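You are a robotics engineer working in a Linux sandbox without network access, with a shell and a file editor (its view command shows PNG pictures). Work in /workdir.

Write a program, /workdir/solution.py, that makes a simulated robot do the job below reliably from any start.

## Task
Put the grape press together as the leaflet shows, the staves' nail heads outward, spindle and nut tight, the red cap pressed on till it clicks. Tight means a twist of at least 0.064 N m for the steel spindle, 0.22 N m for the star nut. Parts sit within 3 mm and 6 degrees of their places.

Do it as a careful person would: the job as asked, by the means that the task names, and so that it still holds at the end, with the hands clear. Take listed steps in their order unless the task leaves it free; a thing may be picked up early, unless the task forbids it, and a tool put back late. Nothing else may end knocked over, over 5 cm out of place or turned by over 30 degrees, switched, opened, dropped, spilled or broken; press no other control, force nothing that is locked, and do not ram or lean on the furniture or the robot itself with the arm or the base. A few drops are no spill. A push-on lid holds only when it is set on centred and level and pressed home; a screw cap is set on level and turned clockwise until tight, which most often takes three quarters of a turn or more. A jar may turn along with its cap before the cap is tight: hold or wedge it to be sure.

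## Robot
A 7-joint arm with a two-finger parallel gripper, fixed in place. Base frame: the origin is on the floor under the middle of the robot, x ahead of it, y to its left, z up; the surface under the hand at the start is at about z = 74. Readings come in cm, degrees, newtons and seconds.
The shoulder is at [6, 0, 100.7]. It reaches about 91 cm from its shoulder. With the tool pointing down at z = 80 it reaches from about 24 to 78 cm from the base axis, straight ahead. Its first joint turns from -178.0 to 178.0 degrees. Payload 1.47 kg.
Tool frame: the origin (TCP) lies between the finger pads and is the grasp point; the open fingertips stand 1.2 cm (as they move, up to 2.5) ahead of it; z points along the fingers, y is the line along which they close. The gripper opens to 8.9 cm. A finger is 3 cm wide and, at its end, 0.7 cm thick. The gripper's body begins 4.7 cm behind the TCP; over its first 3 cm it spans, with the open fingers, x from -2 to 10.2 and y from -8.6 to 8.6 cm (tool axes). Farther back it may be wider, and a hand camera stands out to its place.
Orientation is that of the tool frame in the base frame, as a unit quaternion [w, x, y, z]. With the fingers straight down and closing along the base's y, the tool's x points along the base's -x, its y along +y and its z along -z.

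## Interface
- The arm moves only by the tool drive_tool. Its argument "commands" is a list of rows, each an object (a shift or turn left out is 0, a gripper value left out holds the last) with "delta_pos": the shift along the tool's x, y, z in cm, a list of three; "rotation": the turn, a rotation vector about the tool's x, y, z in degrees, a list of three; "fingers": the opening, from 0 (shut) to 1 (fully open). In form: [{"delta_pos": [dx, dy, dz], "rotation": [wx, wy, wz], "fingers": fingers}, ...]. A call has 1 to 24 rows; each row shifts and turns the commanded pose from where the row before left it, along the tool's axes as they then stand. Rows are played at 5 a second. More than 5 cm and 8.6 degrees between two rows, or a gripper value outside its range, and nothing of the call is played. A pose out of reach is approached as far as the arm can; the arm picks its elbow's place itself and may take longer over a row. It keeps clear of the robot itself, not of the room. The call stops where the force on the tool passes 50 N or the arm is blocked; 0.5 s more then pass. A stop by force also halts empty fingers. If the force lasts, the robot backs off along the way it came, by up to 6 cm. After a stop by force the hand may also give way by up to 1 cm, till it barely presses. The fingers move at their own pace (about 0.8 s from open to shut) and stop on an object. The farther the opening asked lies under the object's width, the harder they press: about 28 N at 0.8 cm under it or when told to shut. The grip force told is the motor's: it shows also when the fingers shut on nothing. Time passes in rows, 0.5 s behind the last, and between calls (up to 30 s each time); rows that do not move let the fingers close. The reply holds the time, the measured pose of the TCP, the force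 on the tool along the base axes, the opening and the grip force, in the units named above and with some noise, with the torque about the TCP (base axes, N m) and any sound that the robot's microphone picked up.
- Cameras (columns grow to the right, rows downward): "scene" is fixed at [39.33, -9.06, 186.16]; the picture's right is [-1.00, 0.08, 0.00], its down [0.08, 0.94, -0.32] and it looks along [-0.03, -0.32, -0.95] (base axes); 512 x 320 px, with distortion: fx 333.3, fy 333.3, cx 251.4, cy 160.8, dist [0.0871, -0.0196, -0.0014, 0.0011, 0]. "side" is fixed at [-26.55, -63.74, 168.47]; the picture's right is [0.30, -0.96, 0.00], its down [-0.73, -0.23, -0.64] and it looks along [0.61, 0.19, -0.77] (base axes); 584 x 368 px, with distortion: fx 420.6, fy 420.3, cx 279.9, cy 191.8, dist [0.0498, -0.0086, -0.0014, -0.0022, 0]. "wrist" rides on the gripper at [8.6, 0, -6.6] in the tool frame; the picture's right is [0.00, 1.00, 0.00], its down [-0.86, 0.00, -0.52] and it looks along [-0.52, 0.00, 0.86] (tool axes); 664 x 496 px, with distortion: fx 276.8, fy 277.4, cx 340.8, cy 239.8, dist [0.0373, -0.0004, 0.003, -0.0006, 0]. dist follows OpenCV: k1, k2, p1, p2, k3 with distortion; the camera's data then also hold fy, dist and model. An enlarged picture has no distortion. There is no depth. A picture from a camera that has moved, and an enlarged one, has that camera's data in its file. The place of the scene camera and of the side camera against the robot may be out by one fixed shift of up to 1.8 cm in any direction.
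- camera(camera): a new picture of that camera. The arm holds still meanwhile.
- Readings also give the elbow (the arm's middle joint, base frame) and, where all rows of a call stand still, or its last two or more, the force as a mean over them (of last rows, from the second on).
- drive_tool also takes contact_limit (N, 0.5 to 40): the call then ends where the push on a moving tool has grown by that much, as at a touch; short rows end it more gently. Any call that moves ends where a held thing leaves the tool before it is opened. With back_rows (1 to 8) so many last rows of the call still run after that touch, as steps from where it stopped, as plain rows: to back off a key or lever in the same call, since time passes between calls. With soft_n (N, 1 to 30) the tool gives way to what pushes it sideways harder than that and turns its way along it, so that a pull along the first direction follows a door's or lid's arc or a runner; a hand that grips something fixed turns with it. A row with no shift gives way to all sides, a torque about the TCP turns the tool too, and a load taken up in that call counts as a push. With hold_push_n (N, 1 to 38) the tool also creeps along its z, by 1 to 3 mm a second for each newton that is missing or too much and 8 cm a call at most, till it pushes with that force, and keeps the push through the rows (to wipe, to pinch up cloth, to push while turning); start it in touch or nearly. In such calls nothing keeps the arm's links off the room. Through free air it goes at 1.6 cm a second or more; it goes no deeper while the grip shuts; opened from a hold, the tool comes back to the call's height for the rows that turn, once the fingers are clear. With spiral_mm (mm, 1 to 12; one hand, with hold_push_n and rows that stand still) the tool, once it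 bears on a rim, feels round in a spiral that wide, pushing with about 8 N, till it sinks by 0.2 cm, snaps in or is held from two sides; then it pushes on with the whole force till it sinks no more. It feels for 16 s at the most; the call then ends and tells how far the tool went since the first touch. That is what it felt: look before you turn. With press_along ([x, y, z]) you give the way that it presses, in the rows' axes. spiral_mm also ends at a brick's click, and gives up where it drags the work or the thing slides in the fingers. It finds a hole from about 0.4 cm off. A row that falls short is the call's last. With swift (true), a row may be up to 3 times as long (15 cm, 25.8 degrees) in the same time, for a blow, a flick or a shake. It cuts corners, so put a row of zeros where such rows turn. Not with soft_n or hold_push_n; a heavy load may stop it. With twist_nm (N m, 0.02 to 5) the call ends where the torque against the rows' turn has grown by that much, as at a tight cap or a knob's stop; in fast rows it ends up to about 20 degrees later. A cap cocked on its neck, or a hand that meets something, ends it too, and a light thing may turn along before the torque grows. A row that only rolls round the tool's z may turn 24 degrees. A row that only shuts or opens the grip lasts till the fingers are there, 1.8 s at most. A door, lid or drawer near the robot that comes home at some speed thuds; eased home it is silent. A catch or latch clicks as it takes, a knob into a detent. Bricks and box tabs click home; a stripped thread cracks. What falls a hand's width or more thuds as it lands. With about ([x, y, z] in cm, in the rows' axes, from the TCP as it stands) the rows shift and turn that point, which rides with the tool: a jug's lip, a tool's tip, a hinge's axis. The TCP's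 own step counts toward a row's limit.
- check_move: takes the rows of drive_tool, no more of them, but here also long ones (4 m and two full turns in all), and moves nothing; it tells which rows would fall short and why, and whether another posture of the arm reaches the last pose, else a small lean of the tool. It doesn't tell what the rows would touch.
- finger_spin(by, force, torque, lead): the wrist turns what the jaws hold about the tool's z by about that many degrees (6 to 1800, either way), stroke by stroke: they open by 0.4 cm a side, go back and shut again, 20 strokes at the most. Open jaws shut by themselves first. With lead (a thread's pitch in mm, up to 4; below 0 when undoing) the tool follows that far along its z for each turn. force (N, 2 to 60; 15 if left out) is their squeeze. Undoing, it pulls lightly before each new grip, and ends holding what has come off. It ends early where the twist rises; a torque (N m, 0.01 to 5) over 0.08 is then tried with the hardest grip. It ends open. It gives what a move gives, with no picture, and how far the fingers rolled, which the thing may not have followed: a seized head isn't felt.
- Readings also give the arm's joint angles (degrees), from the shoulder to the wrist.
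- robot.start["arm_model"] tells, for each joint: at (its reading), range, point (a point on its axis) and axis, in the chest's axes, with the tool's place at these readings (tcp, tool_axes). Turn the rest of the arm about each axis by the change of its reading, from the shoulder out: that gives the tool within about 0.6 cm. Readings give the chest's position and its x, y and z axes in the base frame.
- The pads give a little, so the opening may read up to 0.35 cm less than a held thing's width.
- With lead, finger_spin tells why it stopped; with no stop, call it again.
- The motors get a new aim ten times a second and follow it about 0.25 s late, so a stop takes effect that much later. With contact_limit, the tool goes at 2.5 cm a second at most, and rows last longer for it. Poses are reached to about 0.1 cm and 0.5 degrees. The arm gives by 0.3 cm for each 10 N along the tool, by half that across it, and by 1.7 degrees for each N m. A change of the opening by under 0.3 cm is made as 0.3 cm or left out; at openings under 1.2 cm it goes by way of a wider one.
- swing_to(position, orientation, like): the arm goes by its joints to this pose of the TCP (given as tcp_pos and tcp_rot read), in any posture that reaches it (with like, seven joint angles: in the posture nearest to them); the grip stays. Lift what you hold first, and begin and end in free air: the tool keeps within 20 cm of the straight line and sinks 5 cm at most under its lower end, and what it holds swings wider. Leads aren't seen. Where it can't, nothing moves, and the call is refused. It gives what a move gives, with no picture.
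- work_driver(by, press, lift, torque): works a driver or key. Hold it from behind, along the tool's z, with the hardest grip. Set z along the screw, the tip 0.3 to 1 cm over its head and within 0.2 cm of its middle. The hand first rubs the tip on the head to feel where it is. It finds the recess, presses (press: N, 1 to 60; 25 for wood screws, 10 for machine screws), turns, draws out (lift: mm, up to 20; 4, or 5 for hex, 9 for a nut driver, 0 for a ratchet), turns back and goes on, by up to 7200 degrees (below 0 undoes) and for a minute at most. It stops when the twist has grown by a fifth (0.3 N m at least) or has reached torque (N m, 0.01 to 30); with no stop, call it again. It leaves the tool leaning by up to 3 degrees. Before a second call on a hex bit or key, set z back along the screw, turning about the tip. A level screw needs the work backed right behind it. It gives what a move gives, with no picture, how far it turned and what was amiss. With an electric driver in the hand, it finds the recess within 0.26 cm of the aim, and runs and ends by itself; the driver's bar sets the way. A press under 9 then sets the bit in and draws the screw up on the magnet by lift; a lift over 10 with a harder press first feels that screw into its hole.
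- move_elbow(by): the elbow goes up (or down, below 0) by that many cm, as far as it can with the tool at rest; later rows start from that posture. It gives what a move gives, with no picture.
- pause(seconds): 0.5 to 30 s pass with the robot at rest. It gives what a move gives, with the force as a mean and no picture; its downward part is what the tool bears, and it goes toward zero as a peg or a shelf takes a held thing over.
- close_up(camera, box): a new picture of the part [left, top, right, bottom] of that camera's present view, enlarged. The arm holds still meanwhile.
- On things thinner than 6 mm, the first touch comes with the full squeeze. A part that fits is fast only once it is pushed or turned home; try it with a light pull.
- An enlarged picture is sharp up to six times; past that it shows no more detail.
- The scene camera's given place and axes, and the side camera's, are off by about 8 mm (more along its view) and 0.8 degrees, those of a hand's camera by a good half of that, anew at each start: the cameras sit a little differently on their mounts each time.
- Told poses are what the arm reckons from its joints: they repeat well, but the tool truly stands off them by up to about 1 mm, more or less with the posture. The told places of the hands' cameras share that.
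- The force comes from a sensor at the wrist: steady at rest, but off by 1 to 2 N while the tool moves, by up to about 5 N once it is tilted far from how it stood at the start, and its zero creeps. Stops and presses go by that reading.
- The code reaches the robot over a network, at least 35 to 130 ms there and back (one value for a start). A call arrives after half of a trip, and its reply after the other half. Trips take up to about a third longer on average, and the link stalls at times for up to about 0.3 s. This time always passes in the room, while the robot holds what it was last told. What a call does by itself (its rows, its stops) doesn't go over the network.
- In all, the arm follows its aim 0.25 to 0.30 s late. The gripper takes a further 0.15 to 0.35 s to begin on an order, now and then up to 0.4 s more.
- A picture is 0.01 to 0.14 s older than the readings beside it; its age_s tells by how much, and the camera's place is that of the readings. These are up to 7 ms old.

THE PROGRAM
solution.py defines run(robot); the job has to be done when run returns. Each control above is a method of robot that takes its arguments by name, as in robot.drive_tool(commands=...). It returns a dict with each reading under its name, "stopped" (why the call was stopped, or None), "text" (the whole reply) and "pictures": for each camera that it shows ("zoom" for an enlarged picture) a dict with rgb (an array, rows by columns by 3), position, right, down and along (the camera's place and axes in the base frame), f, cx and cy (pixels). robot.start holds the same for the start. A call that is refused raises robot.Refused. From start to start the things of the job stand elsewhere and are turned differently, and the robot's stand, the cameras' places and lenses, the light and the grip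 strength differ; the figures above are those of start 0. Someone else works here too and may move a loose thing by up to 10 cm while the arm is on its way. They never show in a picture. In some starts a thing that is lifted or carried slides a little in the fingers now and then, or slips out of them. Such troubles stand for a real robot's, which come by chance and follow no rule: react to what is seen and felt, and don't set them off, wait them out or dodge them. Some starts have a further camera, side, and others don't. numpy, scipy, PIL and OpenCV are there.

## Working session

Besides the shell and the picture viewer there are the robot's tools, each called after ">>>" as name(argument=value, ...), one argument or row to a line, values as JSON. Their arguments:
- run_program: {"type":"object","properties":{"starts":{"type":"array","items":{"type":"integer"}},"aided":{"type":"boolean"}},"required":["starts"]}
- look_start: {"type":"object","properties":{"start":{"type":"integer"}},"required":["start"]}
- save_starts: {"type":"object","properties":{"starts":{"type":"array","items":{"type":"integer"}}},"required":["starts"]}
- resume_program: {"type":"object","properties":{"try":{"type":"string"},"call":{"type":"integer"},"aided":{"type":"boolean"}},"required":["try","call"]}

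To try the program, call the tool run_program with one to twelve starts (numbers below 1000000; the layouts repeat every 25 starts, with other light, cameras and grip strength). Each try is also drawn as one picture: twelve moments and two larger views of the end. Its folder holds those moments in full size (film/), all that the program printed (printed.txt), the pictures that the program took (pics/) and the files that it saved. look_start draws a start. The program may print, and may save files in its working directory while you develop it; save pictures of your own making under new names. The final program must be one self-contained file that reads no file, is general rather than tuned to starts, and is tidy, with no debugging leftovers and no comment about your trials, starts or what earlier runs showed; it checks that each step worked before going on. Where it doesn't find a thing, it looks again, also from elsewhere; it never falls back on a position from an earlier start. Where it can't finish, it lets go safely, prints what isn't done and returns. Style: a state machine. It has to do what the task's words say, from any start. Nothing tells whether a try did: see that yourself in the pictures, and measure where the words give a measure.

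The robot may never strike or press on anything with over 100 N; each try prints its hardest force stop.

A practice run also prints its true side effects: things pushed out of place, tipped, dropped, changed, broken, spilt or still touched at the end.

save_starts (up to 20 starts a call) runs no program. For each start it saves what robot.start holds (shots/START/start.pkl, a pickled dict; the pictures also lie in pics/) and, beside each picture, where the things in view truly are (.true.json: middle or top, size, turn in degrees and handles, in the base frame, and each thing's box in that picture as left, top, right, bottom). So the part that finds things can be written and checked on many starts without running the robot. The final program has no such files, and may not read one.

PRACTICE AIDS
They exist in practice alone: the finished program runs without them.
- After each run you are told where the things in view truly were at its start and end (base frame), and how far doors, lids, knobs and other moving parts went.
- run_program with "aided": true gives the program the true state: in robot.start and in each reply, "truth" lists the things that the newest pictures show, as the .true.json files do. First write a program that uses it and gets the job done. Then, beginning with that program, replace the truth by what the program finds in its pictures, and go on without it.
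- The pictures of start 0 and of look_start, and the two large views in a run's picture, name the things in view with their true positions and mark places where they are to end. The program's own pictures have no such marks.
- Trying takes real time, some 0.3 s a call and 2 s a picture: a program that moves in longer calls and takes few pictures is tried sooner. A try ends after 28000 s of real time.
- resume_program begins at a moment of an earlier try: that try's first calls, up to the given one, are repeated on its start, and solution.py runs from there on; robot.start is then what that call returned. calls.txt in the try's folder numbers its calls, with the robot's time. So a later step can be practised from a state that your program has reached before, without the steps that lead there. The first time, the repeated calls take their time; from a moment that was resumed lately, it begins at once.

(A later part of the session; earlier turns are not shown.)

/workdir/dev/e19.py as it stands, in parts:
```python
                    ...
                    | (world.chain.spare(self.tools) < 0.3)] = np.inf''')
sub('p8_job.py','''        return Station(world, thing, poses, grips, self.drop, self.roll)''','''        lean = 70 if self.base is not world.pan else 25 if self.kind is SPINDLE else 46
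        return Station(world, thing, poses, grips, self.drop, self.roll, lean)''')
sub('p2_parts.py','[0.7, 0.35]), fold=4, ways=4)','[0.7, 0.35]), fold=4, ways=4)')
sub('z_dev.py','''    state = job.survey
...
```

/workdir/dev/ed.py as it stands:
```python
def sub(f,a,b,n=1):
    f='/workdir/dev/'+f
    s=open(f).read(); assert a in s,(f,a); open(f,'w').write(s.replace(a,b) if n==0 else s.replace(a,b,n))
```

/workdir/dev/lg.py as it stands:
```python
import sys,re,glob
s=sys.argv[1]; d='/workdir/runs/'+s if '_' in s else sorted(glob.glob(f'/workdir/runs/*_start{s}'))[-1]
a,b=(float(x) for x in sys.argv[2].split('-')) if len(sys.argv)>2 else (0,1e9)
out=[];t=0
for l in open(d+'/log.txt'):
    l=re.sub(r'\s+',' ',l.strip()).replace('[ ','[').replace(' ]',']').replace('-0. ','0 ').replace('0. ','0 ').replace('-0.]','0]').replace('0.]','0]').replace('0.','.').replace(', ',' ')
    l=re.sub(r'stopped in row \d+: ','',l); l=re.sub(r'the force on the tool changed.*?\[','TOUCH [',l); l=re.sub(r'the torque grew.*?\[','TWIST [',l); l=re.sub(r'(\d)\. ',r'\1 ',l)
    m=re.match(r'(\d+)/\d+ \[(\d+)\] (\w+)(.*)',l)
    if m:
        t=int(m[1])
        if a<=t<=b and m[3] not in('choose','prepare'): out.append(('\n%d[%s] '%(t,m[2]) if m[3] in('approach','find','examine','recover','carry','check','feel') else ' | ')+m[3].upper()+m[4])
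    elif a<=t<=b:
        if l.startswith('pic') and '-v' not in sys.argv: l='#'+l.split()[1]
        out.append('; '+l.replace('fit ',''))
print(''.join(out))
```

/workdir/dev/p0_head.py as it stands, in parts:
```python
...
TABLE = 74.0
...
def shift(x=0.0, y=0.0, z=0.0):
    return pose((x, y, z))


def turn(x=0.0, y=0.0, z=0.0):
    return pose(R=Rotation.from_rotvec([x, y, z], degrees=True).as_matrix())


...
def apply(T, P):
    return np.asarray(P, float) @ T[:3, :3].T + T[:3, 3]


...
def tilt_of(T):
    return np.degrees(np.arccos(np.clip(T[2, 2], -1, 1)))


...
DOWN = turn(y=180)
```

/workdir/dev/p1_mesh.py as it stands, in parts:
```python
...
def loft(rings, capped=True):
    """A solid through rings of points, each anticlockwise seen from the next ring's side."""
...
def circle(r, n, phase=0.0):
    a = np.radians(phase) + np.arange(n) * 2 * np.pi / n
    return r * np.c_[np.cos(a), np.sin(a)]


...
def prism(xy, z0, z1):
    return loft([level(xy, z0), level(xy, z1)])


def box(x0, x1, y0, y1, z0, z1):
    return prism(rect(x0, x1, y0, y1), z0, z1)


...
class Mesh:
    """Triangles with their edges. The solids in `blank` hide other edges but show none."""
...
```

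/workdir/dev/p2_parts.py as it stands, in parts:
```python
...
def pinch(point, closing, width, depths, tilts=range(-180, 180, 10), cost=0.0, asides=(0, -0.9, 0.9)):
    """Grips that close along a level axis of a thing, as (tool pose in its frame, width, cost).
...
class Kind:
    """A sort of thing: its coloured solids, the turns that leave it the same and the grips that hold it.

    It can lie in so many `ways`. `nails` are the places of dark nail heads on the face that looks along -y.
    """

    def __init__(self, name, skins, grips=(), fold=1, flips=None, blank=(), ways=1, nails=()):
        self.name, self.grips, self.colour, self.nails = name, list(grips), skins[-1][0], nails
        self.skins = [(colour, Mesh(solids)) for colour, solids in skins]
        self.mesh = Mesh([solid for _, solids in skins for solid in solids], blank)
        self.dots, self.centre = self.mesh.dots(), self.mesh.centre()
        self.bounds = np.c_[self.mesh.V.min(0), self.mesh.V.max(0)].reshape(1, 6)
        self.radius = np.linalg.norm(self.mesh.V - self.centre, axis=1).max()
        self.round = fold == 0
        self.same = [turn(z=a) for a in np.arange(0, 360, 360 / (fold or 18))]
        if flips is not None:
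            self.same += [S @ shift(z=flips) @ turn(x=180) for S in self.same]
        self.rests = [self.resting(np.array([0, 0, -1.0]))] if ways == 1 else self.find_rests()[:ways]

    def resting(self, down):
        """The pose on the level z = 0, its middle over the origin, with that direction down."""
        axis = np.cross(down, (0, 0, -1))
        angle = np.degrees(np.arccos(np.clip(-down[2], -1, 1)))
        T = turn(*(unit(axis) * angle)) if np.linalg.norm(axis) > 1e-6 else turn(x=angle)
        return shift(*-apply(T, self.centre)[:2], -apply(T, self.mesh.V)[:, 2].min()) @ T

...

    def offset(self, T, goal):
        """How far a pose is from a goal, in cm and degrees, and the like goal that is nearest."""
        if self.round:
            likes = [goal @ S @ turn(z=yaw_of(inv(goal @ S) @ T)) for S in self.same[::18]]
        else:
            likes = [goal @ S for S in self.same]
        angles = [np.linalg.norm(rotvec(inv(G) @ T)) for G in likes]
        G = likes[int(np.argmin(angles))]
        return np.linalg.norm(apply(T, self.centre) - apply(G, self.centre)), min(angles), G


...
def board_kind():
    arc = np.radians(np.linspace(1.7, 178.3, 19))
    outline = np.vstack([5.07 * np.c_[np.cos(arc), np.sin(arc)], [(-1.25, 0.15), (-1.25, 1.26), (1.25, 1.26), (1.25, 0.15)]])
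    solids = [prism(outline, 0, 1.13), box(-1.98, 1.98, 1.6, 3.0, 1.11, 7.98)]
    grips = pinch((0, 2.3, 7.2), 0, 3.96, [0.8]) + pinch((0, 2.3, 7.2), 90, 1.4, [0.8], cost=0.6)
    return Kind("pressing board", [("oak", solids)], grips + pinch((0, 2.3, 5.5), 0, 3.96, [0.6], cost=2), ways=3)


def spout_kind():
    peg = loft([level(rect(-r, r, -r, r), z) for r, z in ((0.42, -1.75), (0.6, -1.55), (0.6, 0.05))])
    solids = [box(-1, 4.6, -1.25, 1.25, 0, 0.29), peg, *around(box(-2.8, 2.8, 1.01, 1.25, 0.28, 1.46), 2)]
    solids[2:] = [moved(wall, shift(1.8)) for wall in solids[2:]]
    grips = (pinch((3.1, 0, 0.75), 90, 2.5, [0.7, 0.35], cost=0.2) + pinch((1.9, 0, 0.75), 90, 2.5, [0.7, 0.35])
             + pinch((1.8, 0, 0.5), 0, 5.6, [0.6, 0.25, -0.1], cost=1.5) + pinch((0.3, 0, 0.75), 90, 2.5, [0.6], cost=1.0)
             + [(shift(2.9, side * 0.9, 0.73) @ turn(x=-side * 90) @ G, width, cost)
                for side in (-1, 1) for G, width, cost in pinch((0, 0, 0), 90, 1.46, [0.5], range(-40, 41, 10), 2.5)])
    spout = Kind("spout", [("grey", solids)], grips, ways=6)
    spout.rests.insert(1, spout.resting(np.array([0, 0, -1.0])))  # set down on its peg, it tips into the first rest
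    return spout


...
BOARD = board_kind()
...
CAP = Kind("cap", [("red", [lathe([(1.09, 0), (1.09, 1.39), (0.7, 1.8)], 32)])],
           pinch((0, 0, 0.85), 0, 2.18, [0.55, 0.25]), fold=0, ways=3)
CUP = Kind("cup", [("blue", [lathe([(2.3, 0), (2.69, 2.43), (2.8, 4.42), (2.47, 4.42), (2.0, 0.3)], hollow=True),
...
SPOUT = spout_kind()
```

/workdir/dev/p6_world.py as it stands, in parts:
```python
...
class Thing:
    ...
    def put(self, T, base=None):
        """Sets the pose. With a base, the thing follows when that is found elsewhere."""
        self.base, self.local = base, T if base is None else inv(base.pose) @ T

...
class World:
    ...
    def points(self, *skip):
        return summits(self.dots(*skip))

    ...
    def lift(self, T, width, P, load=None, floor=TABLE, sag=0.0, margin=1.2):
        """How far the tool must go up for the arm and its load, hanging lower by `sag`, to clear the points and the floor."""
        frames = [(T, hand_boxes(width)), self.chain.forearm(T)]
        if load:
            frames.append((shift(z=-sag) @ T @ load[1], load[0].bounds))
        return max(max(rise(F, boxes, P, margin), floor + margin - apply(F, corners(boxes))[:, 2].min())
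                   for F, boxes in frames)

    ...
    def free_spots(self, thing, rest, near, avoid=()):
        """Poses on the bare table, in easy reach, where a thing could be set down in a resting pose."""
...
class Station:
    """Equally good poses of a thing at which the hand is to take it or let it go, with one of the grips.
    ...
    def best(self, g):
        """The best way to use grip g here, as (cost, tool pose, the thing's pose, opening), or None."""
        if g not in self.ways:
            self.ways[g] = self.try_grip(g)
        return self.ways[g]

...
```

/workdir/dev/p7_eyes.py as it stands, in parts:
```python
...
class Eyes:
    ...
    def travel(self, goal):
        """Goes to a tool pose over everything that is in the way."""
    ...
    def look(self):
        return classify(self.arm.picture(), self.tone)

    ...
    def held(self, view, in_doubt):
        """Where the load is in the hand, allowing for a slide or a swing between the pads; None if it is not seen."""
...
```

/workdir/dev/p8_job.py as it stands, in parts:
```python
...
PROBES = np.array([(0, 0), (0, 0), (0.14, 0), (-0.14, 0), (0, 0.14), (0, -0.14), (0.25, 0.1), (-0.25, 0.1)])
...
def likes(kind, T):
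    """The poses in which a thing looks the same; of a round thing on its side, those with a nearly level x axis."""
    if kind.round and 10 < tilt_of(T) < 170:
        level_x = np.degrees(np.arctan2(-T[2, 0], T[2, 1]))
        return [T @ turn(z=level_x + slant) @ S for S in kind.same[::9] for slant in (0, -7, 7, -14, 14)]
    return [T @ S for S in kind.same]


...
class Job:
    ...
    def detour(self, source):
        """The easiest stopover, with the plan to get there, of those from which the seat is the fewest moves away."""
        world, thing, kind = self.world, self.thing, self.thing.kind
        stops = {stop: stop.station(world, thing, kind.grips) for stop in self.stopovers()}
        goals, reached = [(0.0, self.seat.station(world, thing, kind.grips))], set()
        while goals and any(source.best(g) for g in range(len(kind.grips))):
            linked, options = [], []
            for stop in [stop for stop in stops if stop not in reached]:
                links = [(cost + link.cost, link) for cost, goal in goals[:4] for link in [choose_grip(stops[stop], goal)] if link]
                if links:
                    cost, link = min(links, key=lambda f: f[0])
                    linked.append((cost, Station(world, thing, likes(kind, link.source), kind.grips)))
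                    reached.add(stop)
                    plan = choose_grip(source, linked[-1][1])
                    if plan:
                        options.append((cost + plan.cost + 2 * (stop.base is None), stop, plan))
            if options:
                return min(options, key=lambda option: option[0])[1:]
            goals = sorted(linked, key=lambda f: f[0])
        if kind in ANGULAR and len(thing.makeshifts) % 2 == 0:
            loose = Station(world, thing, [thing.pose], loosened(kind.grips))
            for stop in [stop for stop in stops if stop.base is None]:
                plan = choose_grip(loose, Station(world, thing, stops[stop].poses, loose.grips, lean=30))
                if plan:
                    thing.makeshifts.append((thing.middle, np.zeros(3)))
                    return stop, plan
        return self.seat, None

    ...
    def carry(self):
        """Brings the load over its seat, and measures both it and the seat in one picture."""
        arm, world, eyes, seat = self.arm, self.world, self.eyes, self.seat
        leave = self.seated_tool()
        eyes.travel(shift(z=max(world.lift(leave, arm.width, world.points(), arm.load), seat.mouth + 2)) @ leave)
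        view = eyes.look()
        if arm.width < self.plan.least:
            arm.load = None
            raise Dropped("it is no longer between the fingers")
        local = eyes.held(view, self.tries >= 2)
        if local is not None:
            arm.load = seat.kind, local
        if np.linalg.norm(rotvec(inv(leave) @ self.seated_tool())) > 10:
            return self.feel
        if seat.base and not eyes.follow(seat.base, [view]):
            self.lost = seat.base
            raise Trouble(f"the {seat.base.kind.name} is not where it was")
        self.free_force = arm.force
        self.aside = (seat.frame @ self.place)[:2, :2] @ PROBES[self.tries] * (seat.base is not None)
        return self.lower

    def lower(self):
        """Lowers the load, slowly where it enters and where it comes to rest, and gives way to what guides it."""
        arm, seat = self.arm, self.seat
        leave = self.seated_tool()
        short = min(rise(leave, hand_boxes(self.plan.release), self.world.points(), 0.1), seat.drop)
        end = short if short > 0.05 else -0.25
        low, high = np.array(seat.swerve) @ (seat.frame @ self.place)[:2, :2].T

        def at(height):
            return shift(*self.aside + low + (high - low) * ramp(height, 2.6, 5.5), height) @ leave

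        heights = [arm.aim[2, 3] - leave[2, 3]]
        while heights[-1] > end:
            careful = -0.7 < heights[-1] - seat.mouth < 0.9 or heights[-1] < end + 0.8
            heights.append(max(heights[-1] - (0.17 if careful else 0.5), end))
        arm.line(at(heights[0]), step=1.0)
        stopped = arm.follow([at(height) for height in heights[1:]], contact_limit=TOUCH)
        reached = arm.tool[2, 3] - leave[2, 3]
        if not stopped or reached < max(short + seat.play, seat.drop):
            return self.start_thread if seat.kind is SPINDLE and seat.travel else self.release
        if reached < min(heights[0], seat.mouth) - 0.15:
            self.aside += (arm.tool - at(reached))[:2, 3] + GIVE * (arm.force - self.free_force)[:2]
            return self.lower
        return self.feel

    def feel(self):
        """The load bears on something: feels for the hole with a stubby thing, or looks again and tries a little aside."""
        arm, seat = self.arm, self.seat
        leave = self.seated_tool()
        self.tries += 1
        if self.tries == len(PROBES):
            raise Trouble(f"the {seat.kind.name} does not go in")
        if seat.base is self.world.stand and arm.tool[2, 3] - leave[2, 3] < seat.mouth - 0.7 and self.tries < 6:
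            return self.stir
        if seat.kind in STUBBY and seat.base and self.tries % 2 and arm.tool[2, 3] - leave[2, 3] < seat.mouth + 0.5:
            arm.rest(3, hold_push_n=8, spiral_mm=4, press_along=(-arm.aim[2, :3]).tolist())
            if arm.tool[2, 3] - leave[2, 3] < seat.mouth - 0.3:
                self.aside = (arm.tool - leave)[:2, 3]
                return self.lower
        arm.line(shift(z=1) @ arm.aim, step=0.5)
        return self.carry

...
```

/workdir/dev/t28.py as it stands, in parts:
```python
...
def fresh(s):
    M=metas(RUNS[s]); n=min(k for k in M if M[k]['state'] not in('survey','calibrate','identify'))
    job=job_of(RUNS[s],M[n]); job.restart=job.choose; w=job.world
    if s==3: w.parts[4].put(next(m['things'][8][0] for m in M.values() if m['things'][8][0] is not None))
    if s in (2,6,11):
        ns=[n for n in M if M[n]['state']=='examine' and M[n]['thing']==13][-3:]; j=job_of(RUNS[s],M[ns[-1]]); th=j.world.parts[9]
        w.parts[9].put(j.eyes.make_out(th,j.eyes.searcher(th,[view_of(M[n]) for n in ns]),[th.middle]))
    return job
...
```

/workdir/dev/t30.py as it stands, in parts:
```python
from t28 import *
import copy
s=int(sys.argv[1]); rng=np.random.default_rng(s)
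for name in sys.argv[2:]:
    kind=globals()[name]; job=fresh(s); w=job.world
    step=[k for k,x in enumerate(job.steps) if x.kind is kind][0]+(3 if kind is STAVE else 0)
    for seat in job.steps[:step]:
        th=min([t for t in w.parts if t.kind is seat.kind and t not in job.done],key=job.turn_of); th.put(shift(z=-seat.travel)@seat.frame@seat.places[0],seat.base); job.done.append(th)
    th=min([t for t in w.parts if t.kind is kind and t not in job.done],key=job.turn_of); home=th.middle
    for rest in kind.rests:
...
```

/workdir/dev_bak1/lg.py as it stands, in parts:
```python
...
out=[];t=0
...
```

```bash
cd /workdir/runs; for s in 031_start*; do echo == $s; grep -B6 "passe\|50 N\|limit" $s/log.txt | grep -v "fit\|pic " | grep -B1 "passe\|50 N\|limit" | cut -c1-210 | head -8; done; cd ../dev; python lg.py 031_start133 1900-2480 | cut -c1-300 | grep -v CHECK | head -50
```

```text
== 031_start125
== 031_start126
== 031_start127
== 031_start128
== 031_start129
== 031_start130
== 031_start131
== 031_start132
== 031_start133
      stop stopped in row 5: the force on the tool changed by as much as was asked; the commanded pose now lies on the ro  [46.04  5.7  79.54] F [-0.3, 0.7, 1.1] M [-0.11, -0.03, -0.03] w 0.0
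      stop stopped in row 5: the force on the tool passed its limit at 50 N (the readings are from after the stop); the c  [46.59  6.   79.56] F [-0.2, 0.6, 2.3] M [-0.11, -0.06, -0.03] w 0.96
--
2466/5217 [14] lower 
      stop stopped in row 16: the force on the tool passed its limit at 50 N (the readings are from after the stop); the   [46.93  5.86 80.36] F [-1.5, 0.6, 1.2] M [-0.08, -0.29, 0.01] w 4.0
--
2497/5277 [14] lower 
      stop stopped in row 16: the force on the tool passed its limit at 50 N (the readings are from after the stop); the   [46.96  5.76 80.18] F [-1.2, 0.1, 0.8] M [-0.01, -0.27, -0.02] w 4.0
== 031_start134
== 031_start135
== 031_start136

1913[14] APPROACH pressing board w4.9~ o6.5 take [8 40 77 6 -6 38.] leave [8 40 77 5 -4 23.] -> table106; #151; pressing board r.25 s.70 [.04 .1 0] [-.4 .1 -.3]; colour .56 | GRASP | INJECT; INJECT pressing board [-.1 -.2 3.1]; TROUBLE injected | TRACE_DROP; #152; #153; pressing board r.50 s.23 [-.0
1975[14] FIND; #156; #157; pressing board r.70 s.31 [.27 .08 0] [0 0 -1.7]; pressing board r.70 s.30 [.06 -.45 0] [0 0 -2.2]; pressing board r.70 s.46 [-.08 .14 0] [0 0 1.6]; pressing board r.70 s.28 [-.1 .08 0] [0 0 -2.1]; pressing board r.70 s.78 [-.25 .3 .02] [0 0 6.]; out pressing board .96 [45.
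1986[14] EXAMINE; #158; #159; #160; out pressing board .87 [45.8 4.5 76.2] [0 .96 .29] .71 [46.2 4.6 75.8] [0 -.99 .17] | DRAG [45.81 4.48 76.23] z [-.94 .2 -.29]; DRAG [6 39 79 0 0 -45.] [2.59 9.66 0] to [48.4 14.14 76.23]; stop TOUCH [44.69 4.38 79.41] F [-.5 .9 .8] M [-.1 -.02 -.02] w .0
2058[14] EXAMINE; #161; #162; #163; rack+ r.25 s.72 [-.04 -.03 0] [0 0 -.1]; out pressing board .90 [48.2 1.5 76.5] [-.02 .95 .31] .74 [48.3 1.4 76.6] [.04 -.95 .32]
2070[14] APPROACH pressing board w4.9~ o6.5 take [16 41 77 8 -3 11.] leave [8 40 77 5 -4 23.] -> table106; #164; pressing board r.25 s.64 [-.05 .04 0] [-.6 -.8 .3]; colour .52 | GRASP
2109[14] CARRY w 4.0 F [-.2 .6 -.6]; #165; pressing board r.25 s.20 [-.03 0 0] [0 .1 0]; pressing board r.70 s.28 [-.05 -.01 -.05] [-.1 2.7 -.2]; pressing board r.70 s.22 [.27 -.02 -.31] [.1 3.9 -.4]; pressing board r.70 s.33 [.21 -.02 -.14] [-.2 -.7 -.2]; pressing board r.70 s.23 [.32 0 .07] [0 .7 
2112[14] FEEL [-.32 .12 3.15] F [.03 1.25 .48]
2115[14] CARRY w 4.0 F [-.2 .7 .1]; #166; pressing board r.25 s.49 [.03 -.02 -.05] [-.3 .5 -.2] | LOWER; stop TOUCH [45.54 5.4 79.2] F [-.8 .2 1.3] M [-.03 -.18 -.02] w 4.0
2120[14] FEEL [-.02 -.05 2.16] F [-.8 .2 1.3]
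2121[14] CARRY w 4.0 F [-.7 .6 .6]; #167; pressing board r.25 s.49 [-.03 .01 .01] [.6 -.4 -.2]; pressing board r.70 s.48 [.07 0 -.11] [-.2 .4 .1]; pressing board r.70 s.47 [-.08 -.01 -.04] [-.1 -.4 -.2]; pressing board r.70 s.51 [.08 -.02 .03] [.1 -.3 -.4]; pressing board r.70 s.40 [0 -.02 .09] [-.1
2127[14] FEEL [0 .01 2.1] F [-1 .6 1.2]
2128[14] CARRY w 4.0 F [-.5 .5 .9]; #168; pressing board r.25 s.48 [-.01 0 -.02] [-.2 -.3 .1]; pressing board r.70 s.49 [.09 0 -.15] [0 0 0]; pressing board r.70 s.43 [-.15 .02 .09] [.3 -4.2 .3]; pressing board r.70 s.49 [.05 .02 .04] [.4 -.6 .1]; pressing board r.70 s.41 [-.06 -.01 .03] [.2 -.8 -.3
2137[14] EXAMINE; #169; #170; #171; out pressing board .90 [46.6 5.2 76.2] [0 .96 .29] .68 [46.9 5.3 75.9] [0 -.98 .21] | DRAG [46.59 5.17 76.23] z [-.91 .3 -.29]; DRAG [8 40 79 0 0 -89.] [1.73 1 0] to [48.32 6.17 76.23]; stop TOUCH [46.04 5.7 79.54] F [-.3 .7 1.1] M [-.11 -.03 -.03] w .0; stop the 
2197[14] EXAMINE; #172; #173; #174; out pressing board .91 [47.8 5.9 76.2] [0 .96 .29] .72 [48 6.1 75.8] [0 -.98 .21]
2210[14] APPROACH pressing board w4.9~ o6.5 take [10 39 77 6 -3 10] leave [8 40 77 5 -4 23.] -> table106; #175; pressing board r.25 s.78 [-.03 0 -.01] [-.3 -.2 -.2]; colour .50 | GRASP
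2250[14] CARRY w 4.0 F [0 .8 .2]; #176; pressing board r.25 s.21 [-.03 -.01 .01] [0 -.2 -.1]; pressing board r.70 s.22 [.02 -.02 .05] [-.2 .9 -.3]; pressing board r.70 s.25 [.32 -.01 -.14] [-.1 2.6 -.2]; pressing board r.70 s.30 [.24 -.01 -.13] [-.6 -1.4 .1]; pressing board r.70 s.22 [.28 -.02 -.2] 
2253[14] FEEL [-.21 .06 3.19] F [-.15 .78 .39]
2255[14] CARRY w 4.0 F [.3 .4 -.3]; #177; pressing board r.25 s.48 [.01 -.01 -.02] [-.3 .6 0] | LOWER; stop TOUCH [45.58 5.4 79.03] F [-.7 .3 .9] M [-.05 -.15 -.02] w 4.0 | RELEASE [.03 -.04 1.96] F [-.7 .3 .9]
2264[14] EXAMINE; #178; #179; #180; out pressing board .93 [46.7 5.2 76.2] [0 .96 .29] .67 [47 5.2 75.8] [0 -.98 .21] | DRAG [46.72 5.17 76.23] z [-.92 .28 -.29]; DRAG [8 41 79 0 0 -89.] [1.93 -.52 0] to [48.65 4.65 76.23]; stop TOUCH [46.22 5.77 79.57] F [-.2 .2 1.1] M [-.03 -.03 -.03] w .0
2323[14] EXAMINE; #181; #182; #183; out pressing board .92 [48.6 5.1 76.2] [0 .96 .29] .66 [48.7 5.1 76.2] [-.01 -.96 .29]
2337[14] APPROACH pressing board w4.9~ o6.5 take [8 40 77 6 -3 9.] leave [8 40 77 5 -4 23.] -> table106; #184; pressing board r.25 s.77 [-.03 .02 -.01] [.2 -.2 0] | GRASP
2379[14] CARRY w 4.0 F [0 .2 .1]; #185; pressing board r.25 s.25 [-.02 -.01 .01] [0 .2 -.2]; pressing board r.70 s.24 [.02 -.01 -.03] [0 .4 -.3]; pressing board r.70 s.25 [.27 -.02 -.03] [-.1 1.2 -.4]; pressing board r.70 s.36 [.17 -.01 -.14] [-.4 -1.4 0]; pressing board r.70 s.22 [.2 .01 -.17] [-.2
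2381[14] FEEL [-1.2 .39 3.23] F [.23 .8 .67]
2384[14] CARRY w 4.0 F [.1 .7 .3]; #186; pressing board r.25 s.44 [-.06 0 .03] [0 -.3 .1] | LOWER; stop TOUCH [46.56 5.22 79.88] F [-.7 .1 1.6] M [-.04 -.24 -.04] w 4.0
2391[14] FEEL [-.01 .05 2.97] F [-.7 .1 1.6]
2392[14] CARRY w 4.0 F [-.9 .4 1.5]; #187; pressing board r.25 s.46 [.02 -.02 -.01] [-.3 .1 -.1]; pressing board r.70 s.49 [-.23 0 .06] [0 1.6 0]; pressing board r.70 s.46 [.03 -.01 .06] [-.5 -2.2 .1]; pressing board r.70 s.44 [-.08 0 -.08] [.1 1.2 -.1]; pressing board r.70 s.42 [.22 0 -.14] [.1 -1.
2400[14] FEEL [.03 -.01 2.9] F [-.6 .3 .9]
2401[14] CARRY w 4.0 F [-.7 .5 1.]; #188; pressing board r.25 s.50 [-.09 0 .04] [0 -.4 .1]; pressing board r.70 s.51 [-.15 -.02 .01] [-.4 1.6 -.2]; pressing board r.70 s.49 [.05 0 .08] [0 -2.5 .1]; pressing board r.70 s.46 [-.12 0 -.18] [.1 2.2 -.2]; pressing board r.70 s.39 [.19 .02 .04] [.1 -6.1 .
2409[14] FEEL [.04 -.06 2.8] F [-1 0 1.4]
2410[14] CARRY w 4.0 F [-1.3 .3 1.4]; #189; pressing board r.25 s.47 [-.02 -.01 -.01] [-.1 -.2 0]; pressing board r.70 s.48 [-.16 -.01 .05] [-.1 1.9 -.2]; pressing board r.70 s.48 [.01 -.01 .11] [-.4 -1.4 .3]; pressing board r.70 s.53 [-.18 .01 -.25] [.2 2.1 -.1]; pressing board r.70 s.43 [.27 .02 0
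2418[14] FEEL [-.01 .01 2.72] F [-1.1 0 .9]
2419[14] CARRY w 4.0 F [-.8 .4 1.3]; #190; pressing board r.25 s.50 [.01 -.01 -.01] [0 .1 -.1]; pressing board r.70 s.50 [-.14 -.02 .06] [-.3 1 -.1]; pressing board r.70 s.47 [.06 .02 .09] [.3 -1.4 .2]; pressing board r.70 s.53 [-.15 .01 -.22] [.3 3.5 -.2]; pressing board r.70 s.43 [.25 .02 -.06] [.
2427[14] FEEL [0 -.02 2.61] F [-.9 .2 1.2]
2428[14] CARRY w 4.0 F [-1.1 .4 1.]; #191; pressing board r.25 s.50 [-.02 0 .01] [.1 -.1 0]; pressing board r.70 s.50 [-.15 -.01 .02] [-.1 2.3 -.1]; pressing board r.70 s.48 [-.03 0 .12] [-.1 -1.6 .3]; pressing board r.70 s.44 [-.08 0 .05] [0 0 .1]; pressing board r.70 s.41 [.22 0 -.07] [-.1 -4.7 -.
2436[14] FEEL [.01 -.03 2.56] F [-1.5 -.1 1.5]
2437[14] CARRY w 4.0 F [-1.1 .3 1.4]; #192; pressing board r.25 s.50 [-.05 0 .02] [0 -.4 .2]; pressing board r.70 s.52 [-.09 -.01 -.03] [-.2 .2 -.2]; pressing board r.70 s.51 [-.04 .02 .15] [.2 -2.3 .3]; pressing board r.70 s.49 [-.08 0 -.02] [.2 .8 -.1]; pressing board r.70 s.43 [.2 0 -.2] [.2 -3.6
2445[14] FEEL [-.12 0 2.34] F [-1.1 .2 1.2]; TROUBLE the pressing board does not go in
2445[14] RECOVER
2446[14] CARRY w 4.0 F [-.8 .3 1.]; #193; pressing board r.25 s.49 [.02 .01 0] [.1 -.4 -.1] | LOWER; stop TOUCH [46.98 5.8 8.43] F [-1.2 1.0 1.6] M [-.13 -.29 .05] w 4.0
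2454[14] FEEL [0 -.04 3.59] F [-1.2 1 1.6]
2455[14] CARRY w 4.0 F [-1.1 .3 1.3]; #194; pressing board r.25 s.52 [-.02 .01 .01] [0 -.1 0] | LOWER; stop TOUCH [46.97 5.87 8.32] F [-1.8 .6 1.7] M [-.08 -.34 .02] w 4.0
2463[14] FEEL [-.03 .02 3.48] F [-1.8 .6 1.7]
2464[14] CARRY w 4.0 F [-1.1 .6 1.4]; #195; pressing board r.25 s.50 [.02 0 -.03] [0 -.2 0]; pressing board r.70 s.50 [-.14 .02 .12] [.2 -.7 .2]; pressing board r.70 s.53 [.36 0 .08] [-.1 3.2 .1]; pressing board r.70 s.56 [-.12 -.01 -.09] [-.3 1.3 .1]; pressing board r.70 s.47 [.18 0 -.24] [.1 -1.4 
2473[14] FEEL [-.03 .02 3.54] F [-1.5 .6 1.2]
2474[14] CARRY w 4.0 F [-1.5 .2 1.2]; #196; pressing board r.25 s.50 [-.02 0 0] [0 0 0]; pressing board r.70 s.51 [-.12 .01 .08] [.2 -.8 .2]; pressing board r.70 s.48 [.21 0 -.04] [.4 0 -.5]; pressing board r.70 s.54 [-.05 0 -.15] [0 1.9 0]; pressing board r.70 s.48 [.16 -.01 -.23] [0 -1.1 -.3]; pre
```

```bash
cd /workdir/dev; W=320 H=260 python sh.py 031_start133:161,162,163,164,165,166,172,173,174,175,176,177; time python t30.py 8 BOARD
```

```text
BOARD [-0.  -1.   0.2] boar>101(w4.0 2,0|-1,2) boar>0(w4.0 -30,54|-39,-9) boar(w4.0 10,2|10,-1)
BOARD [-0.  -1.   0.2] boar>101(w4.0 -2,-1|-1,2) boar>0(w4.0 -30,54|-39,-9) boar(w4.0 10,2|10,-1)
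BOARD [-0.   1.   0.3] boar>106~(w4.9 7,1|5,-4) TROUBLE there is no way to grip the pressing board yet [4s]
BOARD [-0.   1.   0.3] TROUBLE there is no way to grip the pressing board yet [3s]
real	0m25.889s
user	0m23.580s
sys	0m0.181s
```

View /workdir/tmp/m.png

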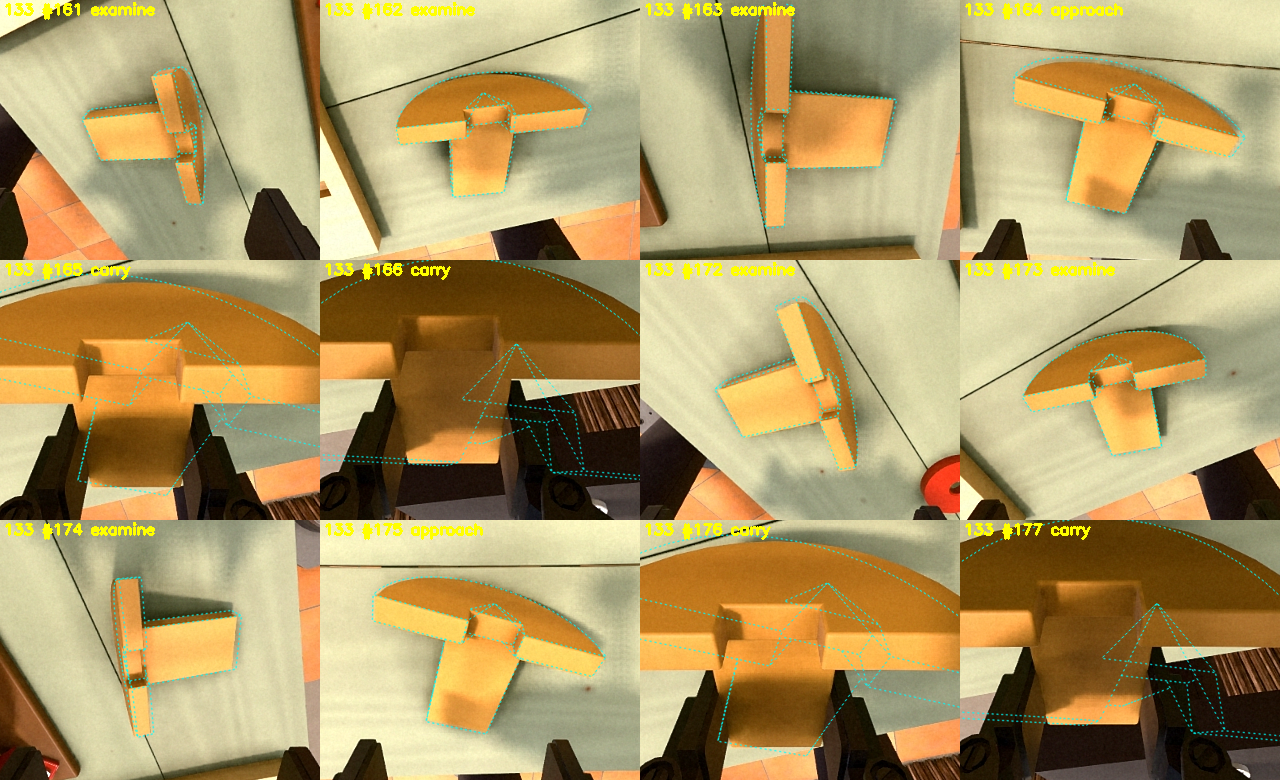

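```bash
cd /workdir/dev; sed -n 1,112p p1_mesh.py
```

```text
# ---------------------------------------------------------------- meshes

def loft(rings, capped=True):
    """A solid through rings of points, each anticlockwise seen from the next ring's side."""
    V = np.concatenate(rings).astype(float)
    n, F = len(rings[0]), []
    for k in range(len(rings) - (1 if capped else 0)):
        a, b = k * n, (k + 1) % len(rings) * n
        for i in range(n):
            j = (i + 1) % n
            F += [(a + i, a + j, b + j), (a + i, b + j, b + i)]
    if capped:
        m, last = len(V), len(V) - n
        V = np.vstack([V, V[:n].mean(0), V[last:].mean(0)])
        F += [(m, (i + 1) % n, i) for i in range(n)]
        F += [(m + 1, last + i, last + (i + 1) % n) for i in range(n)]
    return V, np.array(F)


def level(xy, z):
    return np.c_[np.asarray(xy, float), np.full(len(xy), z)]


def circle(r, n, phase=0.0):
    a = np.radians(phase) + np.arange(n) * 2 * np.pi / n
    return r * np.c_[np.cos(a), np.sin(a)]


def rect(x0, x1, y0, y1):
    return np.array([(x0, y0), (x1, y0), (x1, y1), (x0, y1)], float)


def prism(xy, z0, z1):
    return loft([level(xy, z0), level(xy, z1)])


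def box(x0, x1, y0, y1, z0, z1):
    return prism(rect(x0, x1, y0, y1), z0, z1)


def lathe(profile, n=36, phase=0.0, hollow=False):
    """A turned solid from (radius, height) pairs: up the outside and, if hollow, down the inside."""
    return loft([level(circle(r, n, phase), z) for r, z in profile], capped=not hollow)


def moved(solid, T):
    return apply(T, solid[0]), solid[1]


class Mesh:
    """Triangles with their edges. The solids in `blank` hide other edges but show none."""

    def __init__(self, solids, blank=()):
        self.solids, self.blank = solids, blank
        V, F, sharp_faces = [], [], sum(len(f) for _, f in solids)
        for v, f in list(solids) + list(blank):
            F.append(f + sum(len(w) for w in V))
            V.append(v)
        self.V, self.F = np.vstack(V), np.vstack(F)
        A, B, C = self.V[self.F.T]
        self.N = unit(np.cross(B - A, C - A))
        sides = {}
        for k, f in enumerate(self.F[:sharp_faces].tolist()):
            for i in range(3):
                sides.setdefault((min(f[i], f[i - 1]), max(f[i], f[i - 1])), []).append(k)
        self.E = np.array(list(sides), int).reshape(-1, 2)
        self.EF = np.array(list(sides.values()), int).reshape(-1, 2)
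        self.crease = (self.N[self.EF[:, 0]] * self.N[self.EF[:, 1]]).sum(1) < 0.85

    def edges(self, eye):
        """The edges that show from a point, and which of them are outlines."""
        front = ((eye - self.V[self.F[:, 0]]) * self.N).sum(1) > 0
        a, b = front[self.EF.T]
        keep = (a != b) | (a & b & self.crease)
        return self.E[keep], (a != b)[keep]

    def hides(self, eye, P, margin=0.06):
        """Which of the points the mesh hides from the eye."""
        A, B, C = self.V[self.F.T] - eye
        front = (A * self.N).sum(1) < 0
        A, B, C, N = A[front], B[front], C[front], self.N[front]
        reach = np.linalg.norm(P - eye, axis=1)
        D = (P - eye) / reach[:, None]
        hit = (D @ np.cross(A, B).T <= 0) & (D @ np.cross(B, C).T <= 0) & (D @ np.cross(C, A).T <= 0)
        i, k = np.nonzero(hit)
        depth = (A[k] * N[k]).sum(1) / np.minimum((D[i] * N[k]).sum(1), -1e-9)
        hidden = np.zeros(len(P), bool)
        hidden[i[depth < reach[i] - margin]] = True
        return hidden

    def joined(self, others):
        """One mesh of this and others, given as (mesh, pose)."""
        return Mesh(self.solids + [moved(solid, T) for mesh, T in others for solid in mesh.solids], self.blank)

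    def centre(self):
        """The middle of the volume."""
        A, B, C = self.V[self.F.T]
        volume = (np.cross(A, B) * C).sum(1)
        return volume @ (A + B + C) / 4 / volume.sum()

    def dots(self, gap=0.4):
        """Points spread over the surface."""
        P = [self.V]
        for a, b, c in self.V[self.F]:
            a, b, c = min((a, b, c), (b, c, a), (c, a, b), key=lambda t: -np.linalg.norm(t[1] - t[2]))
            u, v = np.meshgrid(*(np.linspace(0, 1, int(np.linalg.norm(e) / gap) + 2) for e in (b - a, c - a)))
            P.append(a + u[u + v <= 1, None] * (b - a) + v[u + v <= 1, None] * (c - a))
        P = np.vstack(P)
        P = P[np.argsort(-P[:, 2], kind="stable")]
        return P[np.unique(np.round(P / (0.75 * gap)), axis=0, return_index=True)[1]]
```

```bash
cd /workdir/dev; cat > e20.py <<'E'
from ed import sub
# board mesh without spurious edges
sub('p2_parts.py','''    arc = np.radians(np.linspace(1.7, 178.3, 19))
    outline = np.vstack([5.07 * np.c_[np.cos(arc), np.sin(arc)], [(-1.25, 0.15), (-1.25, 1.26), (1.25, 1.26), (1.25, 0.15)]])
    solids = [prism(outline, 0, 1.13), box(-1.98, 1.98, 1.6, 3.0, 1.11, 7.98)]
''','''    rays = circle(1, 40)[:21]
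    rim, notch = (np.maximum(P, (-9, 0.15)) for P in (5.07 * rays, 1.255 * rays / np.abs(rays).max(1, keepdims=True)))
    half = loft([np.array([(*a, 0), (*a, 1.13), (*b, 1.13), (*b, 0)]) for a, b in zip(notch, rim)])
    solids = [half, box(-1.98, 1.98, 1.6, 3.0, 1.11, 7.98)]
''')
sub('p2_parts.py','''    return Kind("pressing board", [("oak", solids)], grips + pinch((0, 2.3, 5.5), 0, 3.96, [0.6], cost=2), ways=3)''',
'''    grips += pinch((0, 2.3, 5.5), 0, 3.96, [0.6], cost=2)
    return Kind("pressing board", [("oak", solids)], grips, ways=3, slants=(turn(x=-20), turn(x=20)))''')
sub('p2_parts.py','''    spout = Kind("spout", [("grey", solids)], grips, ways=6)
    spout.rests.insert(1, spout.resting(np.array([0, 0, -1.0])))  # set down on its peg, it tips into the first rest
    return spout
''','''    return Kind("spout", [("grey", solids)], grips, ways=6, slants=(turn(y=-23),))
''')
sub('p2_parts.py','''    It can lie in so many `ways`. `nails` are the places of dark nail heads on the face that looks along -y.
''','''    It can lie in so many `ways`, and drops into them if it is set down turned by one of the `slants`.
    `nails` are the places of dark nail heads on the face that looks along -y.
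''')
sub('p2_parts.py','''blank=(), ways=1, nails=()):
        self.name, self.grips, self.colour, self.nails = name, list(grips), skins[-1][0], nails
''','''blank=(), ways=1, slants=(), nails=()):
        self.name, self.grips, self.colour, self.slants, self.nails = name, list(grips), skins[-1][0], slants, nails
''')
sub('p2_parts.py','''    def offset(self, T, goal):''','''    def slanted(self, T):
        """The poses on the table from which it drops into a resting pose there."""
        poses = [T @ shift(*self.centre) @ S @ shift(*-self.centre) for S in self.slants]
        return [shift(z=TABLE - apply(U, self.mesh.V)[:, 2].min()) @ U for U in poses]

    def offset(self, T, goal):''')
sub('p2_parts.py','''           pinch((0, 0, 0.85), 0, 2.18, [0.55, 0.25]), fold=0, ways=3)''','''           pinch((0, 0, 0.85), 0, 2.18, [0.55, 0.25]) + pinch((0, 0, 0.35), 0, 2.18, [0.3], cost=1.5, asides=(-0.7, 0.7)),
           fold=0, ways=3)''')
sub('p8_job.py','''Station(world, thing, likes(kind, link.source), kind.grips)))''','''Station(world, thing, likes(kind, link.source) + kind.slanted(link.source), kind.grips)))''')
# table seats: a second touch is the end of the way
sub('p8_job.py','''        if self.tries == len(PROBES):
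''','''        if seat.base is None and self.tries > 2:
            return self.release
        if self.tries == len(PROBES):
''')
sub('p8_job.py','''        eyes.travel(shift(z=max(world.lift(leave, arm.width, world.points(), arm.load), seat.mouth + 2)) @ leave)
        view = eyes.look()
''','''        above = max(world.lift(leave, arm.width, world.points(), arm.load), seat.mouth + 2) + 3 * self.plan.loose
        eyes.travel(shift(z=above) @ leave)
        view = eyes.look()
''')
sub('p8_job.py','''        local = eyes.held(view, self.tries >= 2)
''','''        local = None if self.plan.loose else eyes.held(view, self.tries >= 2)
''')
sub('p8_job.py','''        if not stopped or reached < max(short + seat.play, seat.drop):''','''        if not stopped or reached < max(short + seat.play, seat.drop) or self.plan.loose:''')
E
python e20.py; python - <<'E'
from dv import *
m=Mesh([BOARD.mesh.solids[0]]); A,B,C=m.V[m.F.T]; print('vol',(np.cross(A,B)*C).sum()/6, BOARD.centre, [(-r[2,:3]).round(2).tolist() for r in BOARD.rests], len(BOARD.dots))
T=shift(z=74)@SPOUT.rests[0]; print([(-U[2,:3]).round(2) for U in SPOUT.slanted(T)])
E
(python t30.py 8 BOARD CAP SPOUT > ../tmp/a.txt 2>&1 &  python t30.py 3 BOARD CAP SPOUT > ../tmp/b.txt 2>&1; wait); cat ../tmp/a.txt ../tmp/b.txt
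```

```text
vol 40.59653347784719 [0.    2.324 2.492] [[-0.0, -0.0, -1.0], [-0.0, -0.98, 0.21], [-0.0, 0.96, 0.29]] 1401
[array([-0., -0., -1.])]
BOARD [-0.  -1.   0.2] boar>20(w4.0 42,4|-40,-4) boar(w4.0 30,3|10,-1)
BOARD [-0.  -1.   0.2] boar>101(w4.0 -2,-1|2,0) boar>20(w4.0 42,4|-40,-4) boar(w4.0 30,3|10,-1)
BOARD [-0.   1.   0.3] boar>20(w4.0 37,4|4,50) boar(w4.0 -1,-10|10,-1)
BOARD [-0.   1.   0.3] boar>20(w4.0 1,-47|3,40) boar(w4.0 -1,-10|10,-1)
CAP [-0. -0.  1.] DRAG cap
CAP [-0. -0.  1.] DRAG cap
CAP [ 0.8 -0.6 -0. ] cap>90(w2.2 0,0|0,0)[6s] cap(w2.2 23,-45|1,-40)
CAP [ 0.8 -0.6 -0. ] cap(w2.2 20,46|1,-40)
SPOUT [ 0.4 -0.  -0.9] spou(w2.5 42,-7|-2,20)
SPOUT [ 0.4 -0.  -0.9] spou(w2.5 5,22|0,0)
SPOUT [-0.  -0.9 -0.4] spou>0(w5.6 17,22|5,-40) spou(w2.5 0,0|0,0)
SPOUT [-0.  -0.9 -0.4] spou>0(w5.6 -17,5|6,-50) spou(w2.5 0,0|0,0)
SPOUT [-0.   0.9 -0.4] spou>0(w5.6 17,21|8,39) spou(w2.5 0,0|0,0)
SPOUT [-0.   0.9 -0.4] spou>0(w5.6 26,7|8,39) spou(w2.5 0,0|0,0)
SPOUT [-0.  1. -0.] spou>0(w5.6 59,-10|-5,30) spou(w2.5 0,0|0,0)
SPOUT [-0.  1. -0.] spou>67(w5.6 19,-5|-2,2)[16s] spou>0(w5.6 23,-15|8,39)[6s] spou(w2.5 0,0|0,0)
SPOUT [-0. -1. -0.] spou>67(w5.6 12,16|-2,1)[16s] spou>0(w5.6 23,-15|5,-40)[10s] spou(w2.5 0,0|0,0)
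SPOUT [-0. -1. -0.] spou>0(w5.6 12,49|4,-40) spou(w2.5 0,0|0,0)
SPOUT [-0. -0.  1.] spou>180(w2.5 0,0|0,0)[15s] spou>89(w5.6 -29,52|-1,-30)[15s] spou>0(w5.6 -2,50|8,39) spou(w2.5 0,0|0,0)
SPOUT [-0. -0.  1.] spou>180(w2.5 0,0|0,0)[14s] spou>89(w5.6 -29,52|-1,-30)[14s] spou>0(w5.6 -2,50|8,39) spou(w2.5 0,0|0,0)
BOARD [-0.  -1.   0.2] boar>20(w4.0 52,-3|-30,0) boar(w4.0 20,0|0,0)
BOARD [-0.  -1.   0.2] boar>101(w4.0 -1,2|0,-2) boar>20(w4.0 1,-52|-30,0) boar(w4.0 20,0|0,0)
BOARD [-0.   1.   0.3] boar>20(w4.0 22,-16|-46,39) boar(w4.0 15,-13|0,0)
BOARD [-0.   1.   0.3] boar>20(w4.0 24,-12|-46,39) boar(w4.0 15,-13|0,0)
CAP [-0. -0.  1.] DRAG cap
CAP [-0. -0.  1.] DRAG cap
CAP [ 0.8 -0.6 -0. ] cap(w2.2 23,45|-1,40)
CAP [ 0.8 -0.6 -0. ] cap(w2.2 11,-49|-1,40)
SPOUT [ 0.4 -0.  -0.9] spou(w2.5 -7,22|0,0)
SPOUT [ 0.4 -0.  -0.9] spou(w2.5 -19,12|0,0)
SPOUT [-0.  -0.9 -0.4] spou>0(w5.6 -8,26|-2,-40)[8s] spou(w2.5 0,0|0,0)
SPOUT [-0.  -0.9 -0.4] spou>0(w5.6 -27,2|-2,-40) spou(w2.5 0,0|0,0)
SPOUT [-0.   0.9 -0.4] spou>0(w5.6 18,20|7,39)[8s] spou(w2.5 0,0|0,0)
SPOUT [-0.   0.9 -0.4] spou>67(w5.6 17,-1|15,-9)[11s] spou>0(w5.6 23,-15|7,39) spou(w2.5 0,0|0,0)
SPOUT [-0.  1. -0.] spou>0(w5.6 13,-48|6,40) spou(w2.5 0,0|0,0)
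SPOUT [-0.  1. -0.] spou>0(w5.6 -34,-49|5,30) spou(w2.5 0,0|0,0)
SPOUT [-0. -1. -0.] spou>0(w5.6 -13,-48|-2,-40) spou(w2.5 0,0|0,0)
SPOUT [-0. -1. -0.] spou>0(w5.6 -4,-50|-2,-40) spou(w2.5 0,0|0,0)
SPOUT [-0. -0.  1.] spou>180(w2.5 0,0|0,0)[15s] spou>89(w5.6 -30,52|1,30)[11s] spou>0(w5.6 -5,-50|-2,-40)[8s] spou(w2.5 0,0|0,0)
SPOUT [-0. -0.  1.] spou>89(w5.6 -34,-49|0,-30)[17s] spou>0(w5.6 -3,50|6,40) spou(w2.5 0,0|0,0)
```

```bash
cd /workdir/dev; cat > t42.py <<'E'
from t28 import *
job=fresh(8); w=job.world; th=w.parts[8]; kind=CAP; home=th.middle
th.put(None); th.put(shift(*home)); 
res={}
for r,rest in enumerate(kind.rests):
    spot=w.free_spots(th,rest,home)[0]
    S=Station(w,th,[U for T in spot for U in likes(kind,T)],kind.grips)
    res[r]={g for g in range(len(kind.grips)) if S.best(g)}
    print(r,len(res[r]),sorted({(round(tilt_of(kind.grips[g][0]@DOWN)),round(kind.grips[g][2],1)) for g in res[r]})[-12:])
print([len(res[a]&res[b]) for a,b in((0,1),(1,2),(0,2))])
print(sorted({round(tilt_of(kind.grips[g][0]@DOWN)) for g in res[1]}),sorted({round(tilt_of(kind.grips[g][0]@DOWN)) for g in res[2]}))
for g in res[1]&res[2]: print(kind.grips[g])
E
python t42.py
```

```text
0 52 [(0, 0.9), (0, 1.4), (10, 0.8), (10, 1.1), (10, 1.6), (20, 1.0), (20, 1.4), (20, 1.9), (30, 2.1), (40, 2.4), (50, 2.6), (60, 2.9)]
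1 100 [(160, 5.4), (160, 6.2), (170, 4.2), (170, 4.8), (170, 5.2), (170, 5.7), (170, 6.5), (180, 4.5), (180, 5.0), (180, 5.4), (180, 5.9), (180, 6.7)]
2 206 [(120, 3.5), (120, 3.9), (120, 4.4), (120, 5.2), (130, 4.2), (130, 4.7), (130, 5.5), (140, 4.4), (140, 4.9), (140, 5.7), (150, 4.7), (150, 5.2)]
[0, 0, 0]
[120, 130, 140, 150, 160, 170, 180] [30, 40, 50, 60, 70, 80, 90, 100, 110, 120, 130, 140, 150]
```

```bash
cd /workdir/dev; sed -i 's/\[0.3\], cost=1.5, asides=(-0.7, 0.7))/[0.28], cost=1.5, asides=(-0.6, 0.6))/' p2_parts.py; python t42.py | tail -8 | cut -c1-200; (python t30.py 8 CAP > ../tmp/a.txt 2>&1 &  python t30.py 3 CAP > ../tmp/b.txt 2>&1; wait); cat ../tmp/a.txt ../tmp/b.txt
```

```text
0 52 [(0, 0.9), (0, 1.4), (10, 0.8), (10, 1.1), (10, 1.6), (20, 1.0), (20, 1.4), (20, 1.9), (30, 2.1), (40, 2.4), (50, 2.6), (60, 2.9)]
1 104 [(160, 5.4), (160, 6.1), (170, 4.2), (170, 4.8), (170, 5.2), (170, 5.7), (170, 6.3), (180, 4.5), (180, 5.0), (180, 5.4), (180, 5.9), (180, 6.6)]
2 212 [(120, 3.5), (120, 3.9), (120, 4.4), (120, 5.1), (130, 4.2), (130, 4.7), (130, 5.3), (140, 4.4), (140, 4.9), (140, 5.6), (150, 4.7), (150, 5.2)]
[0, 0, 0]
[120, 130, 140, 150, 160, 170, 180] [30, 40, 50, 60, 70, 80, 90, 100, 110, 120, 130, 140, 150]
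CAP [-0. -0.  1.] cap>90(w2.2 2,-30|-27,54) cap(w2.2 19,-46|1,-40)
CAP [-0. -0.  1.] cap>90(w2.2 1,-30|-27,54) cap(w2.2 19,-46|1,-40)
CAP [ 0.8 -0.6 -0. ] cap(w2.2 -35,-35|1,-40)
CAP [ 0.8 -0.6 -0. ] cap(w2.2 -36,48|1,-30)
CAP [-0. -0.  1.] cap>90(w2.2 1,-30|-25,-54)[12s] cap(w2.2 18,47|-1,40)
CAP [-0. -0.  1.] cap>90(w2.2 2,30|-25,-54) cap(w2.2 18,47|-1,40)
CAP [ 0.8 -0.6 -0. ] cap>90(w2.2 0,0|0,0)[6s] cap(w2.2 1,50|-1,40)
CAP [ 0.8 -0.6 -0. ] cap>90(w2.2 0,0|0,0)[8s] cap(w2.2 1,50|-1,40)
```

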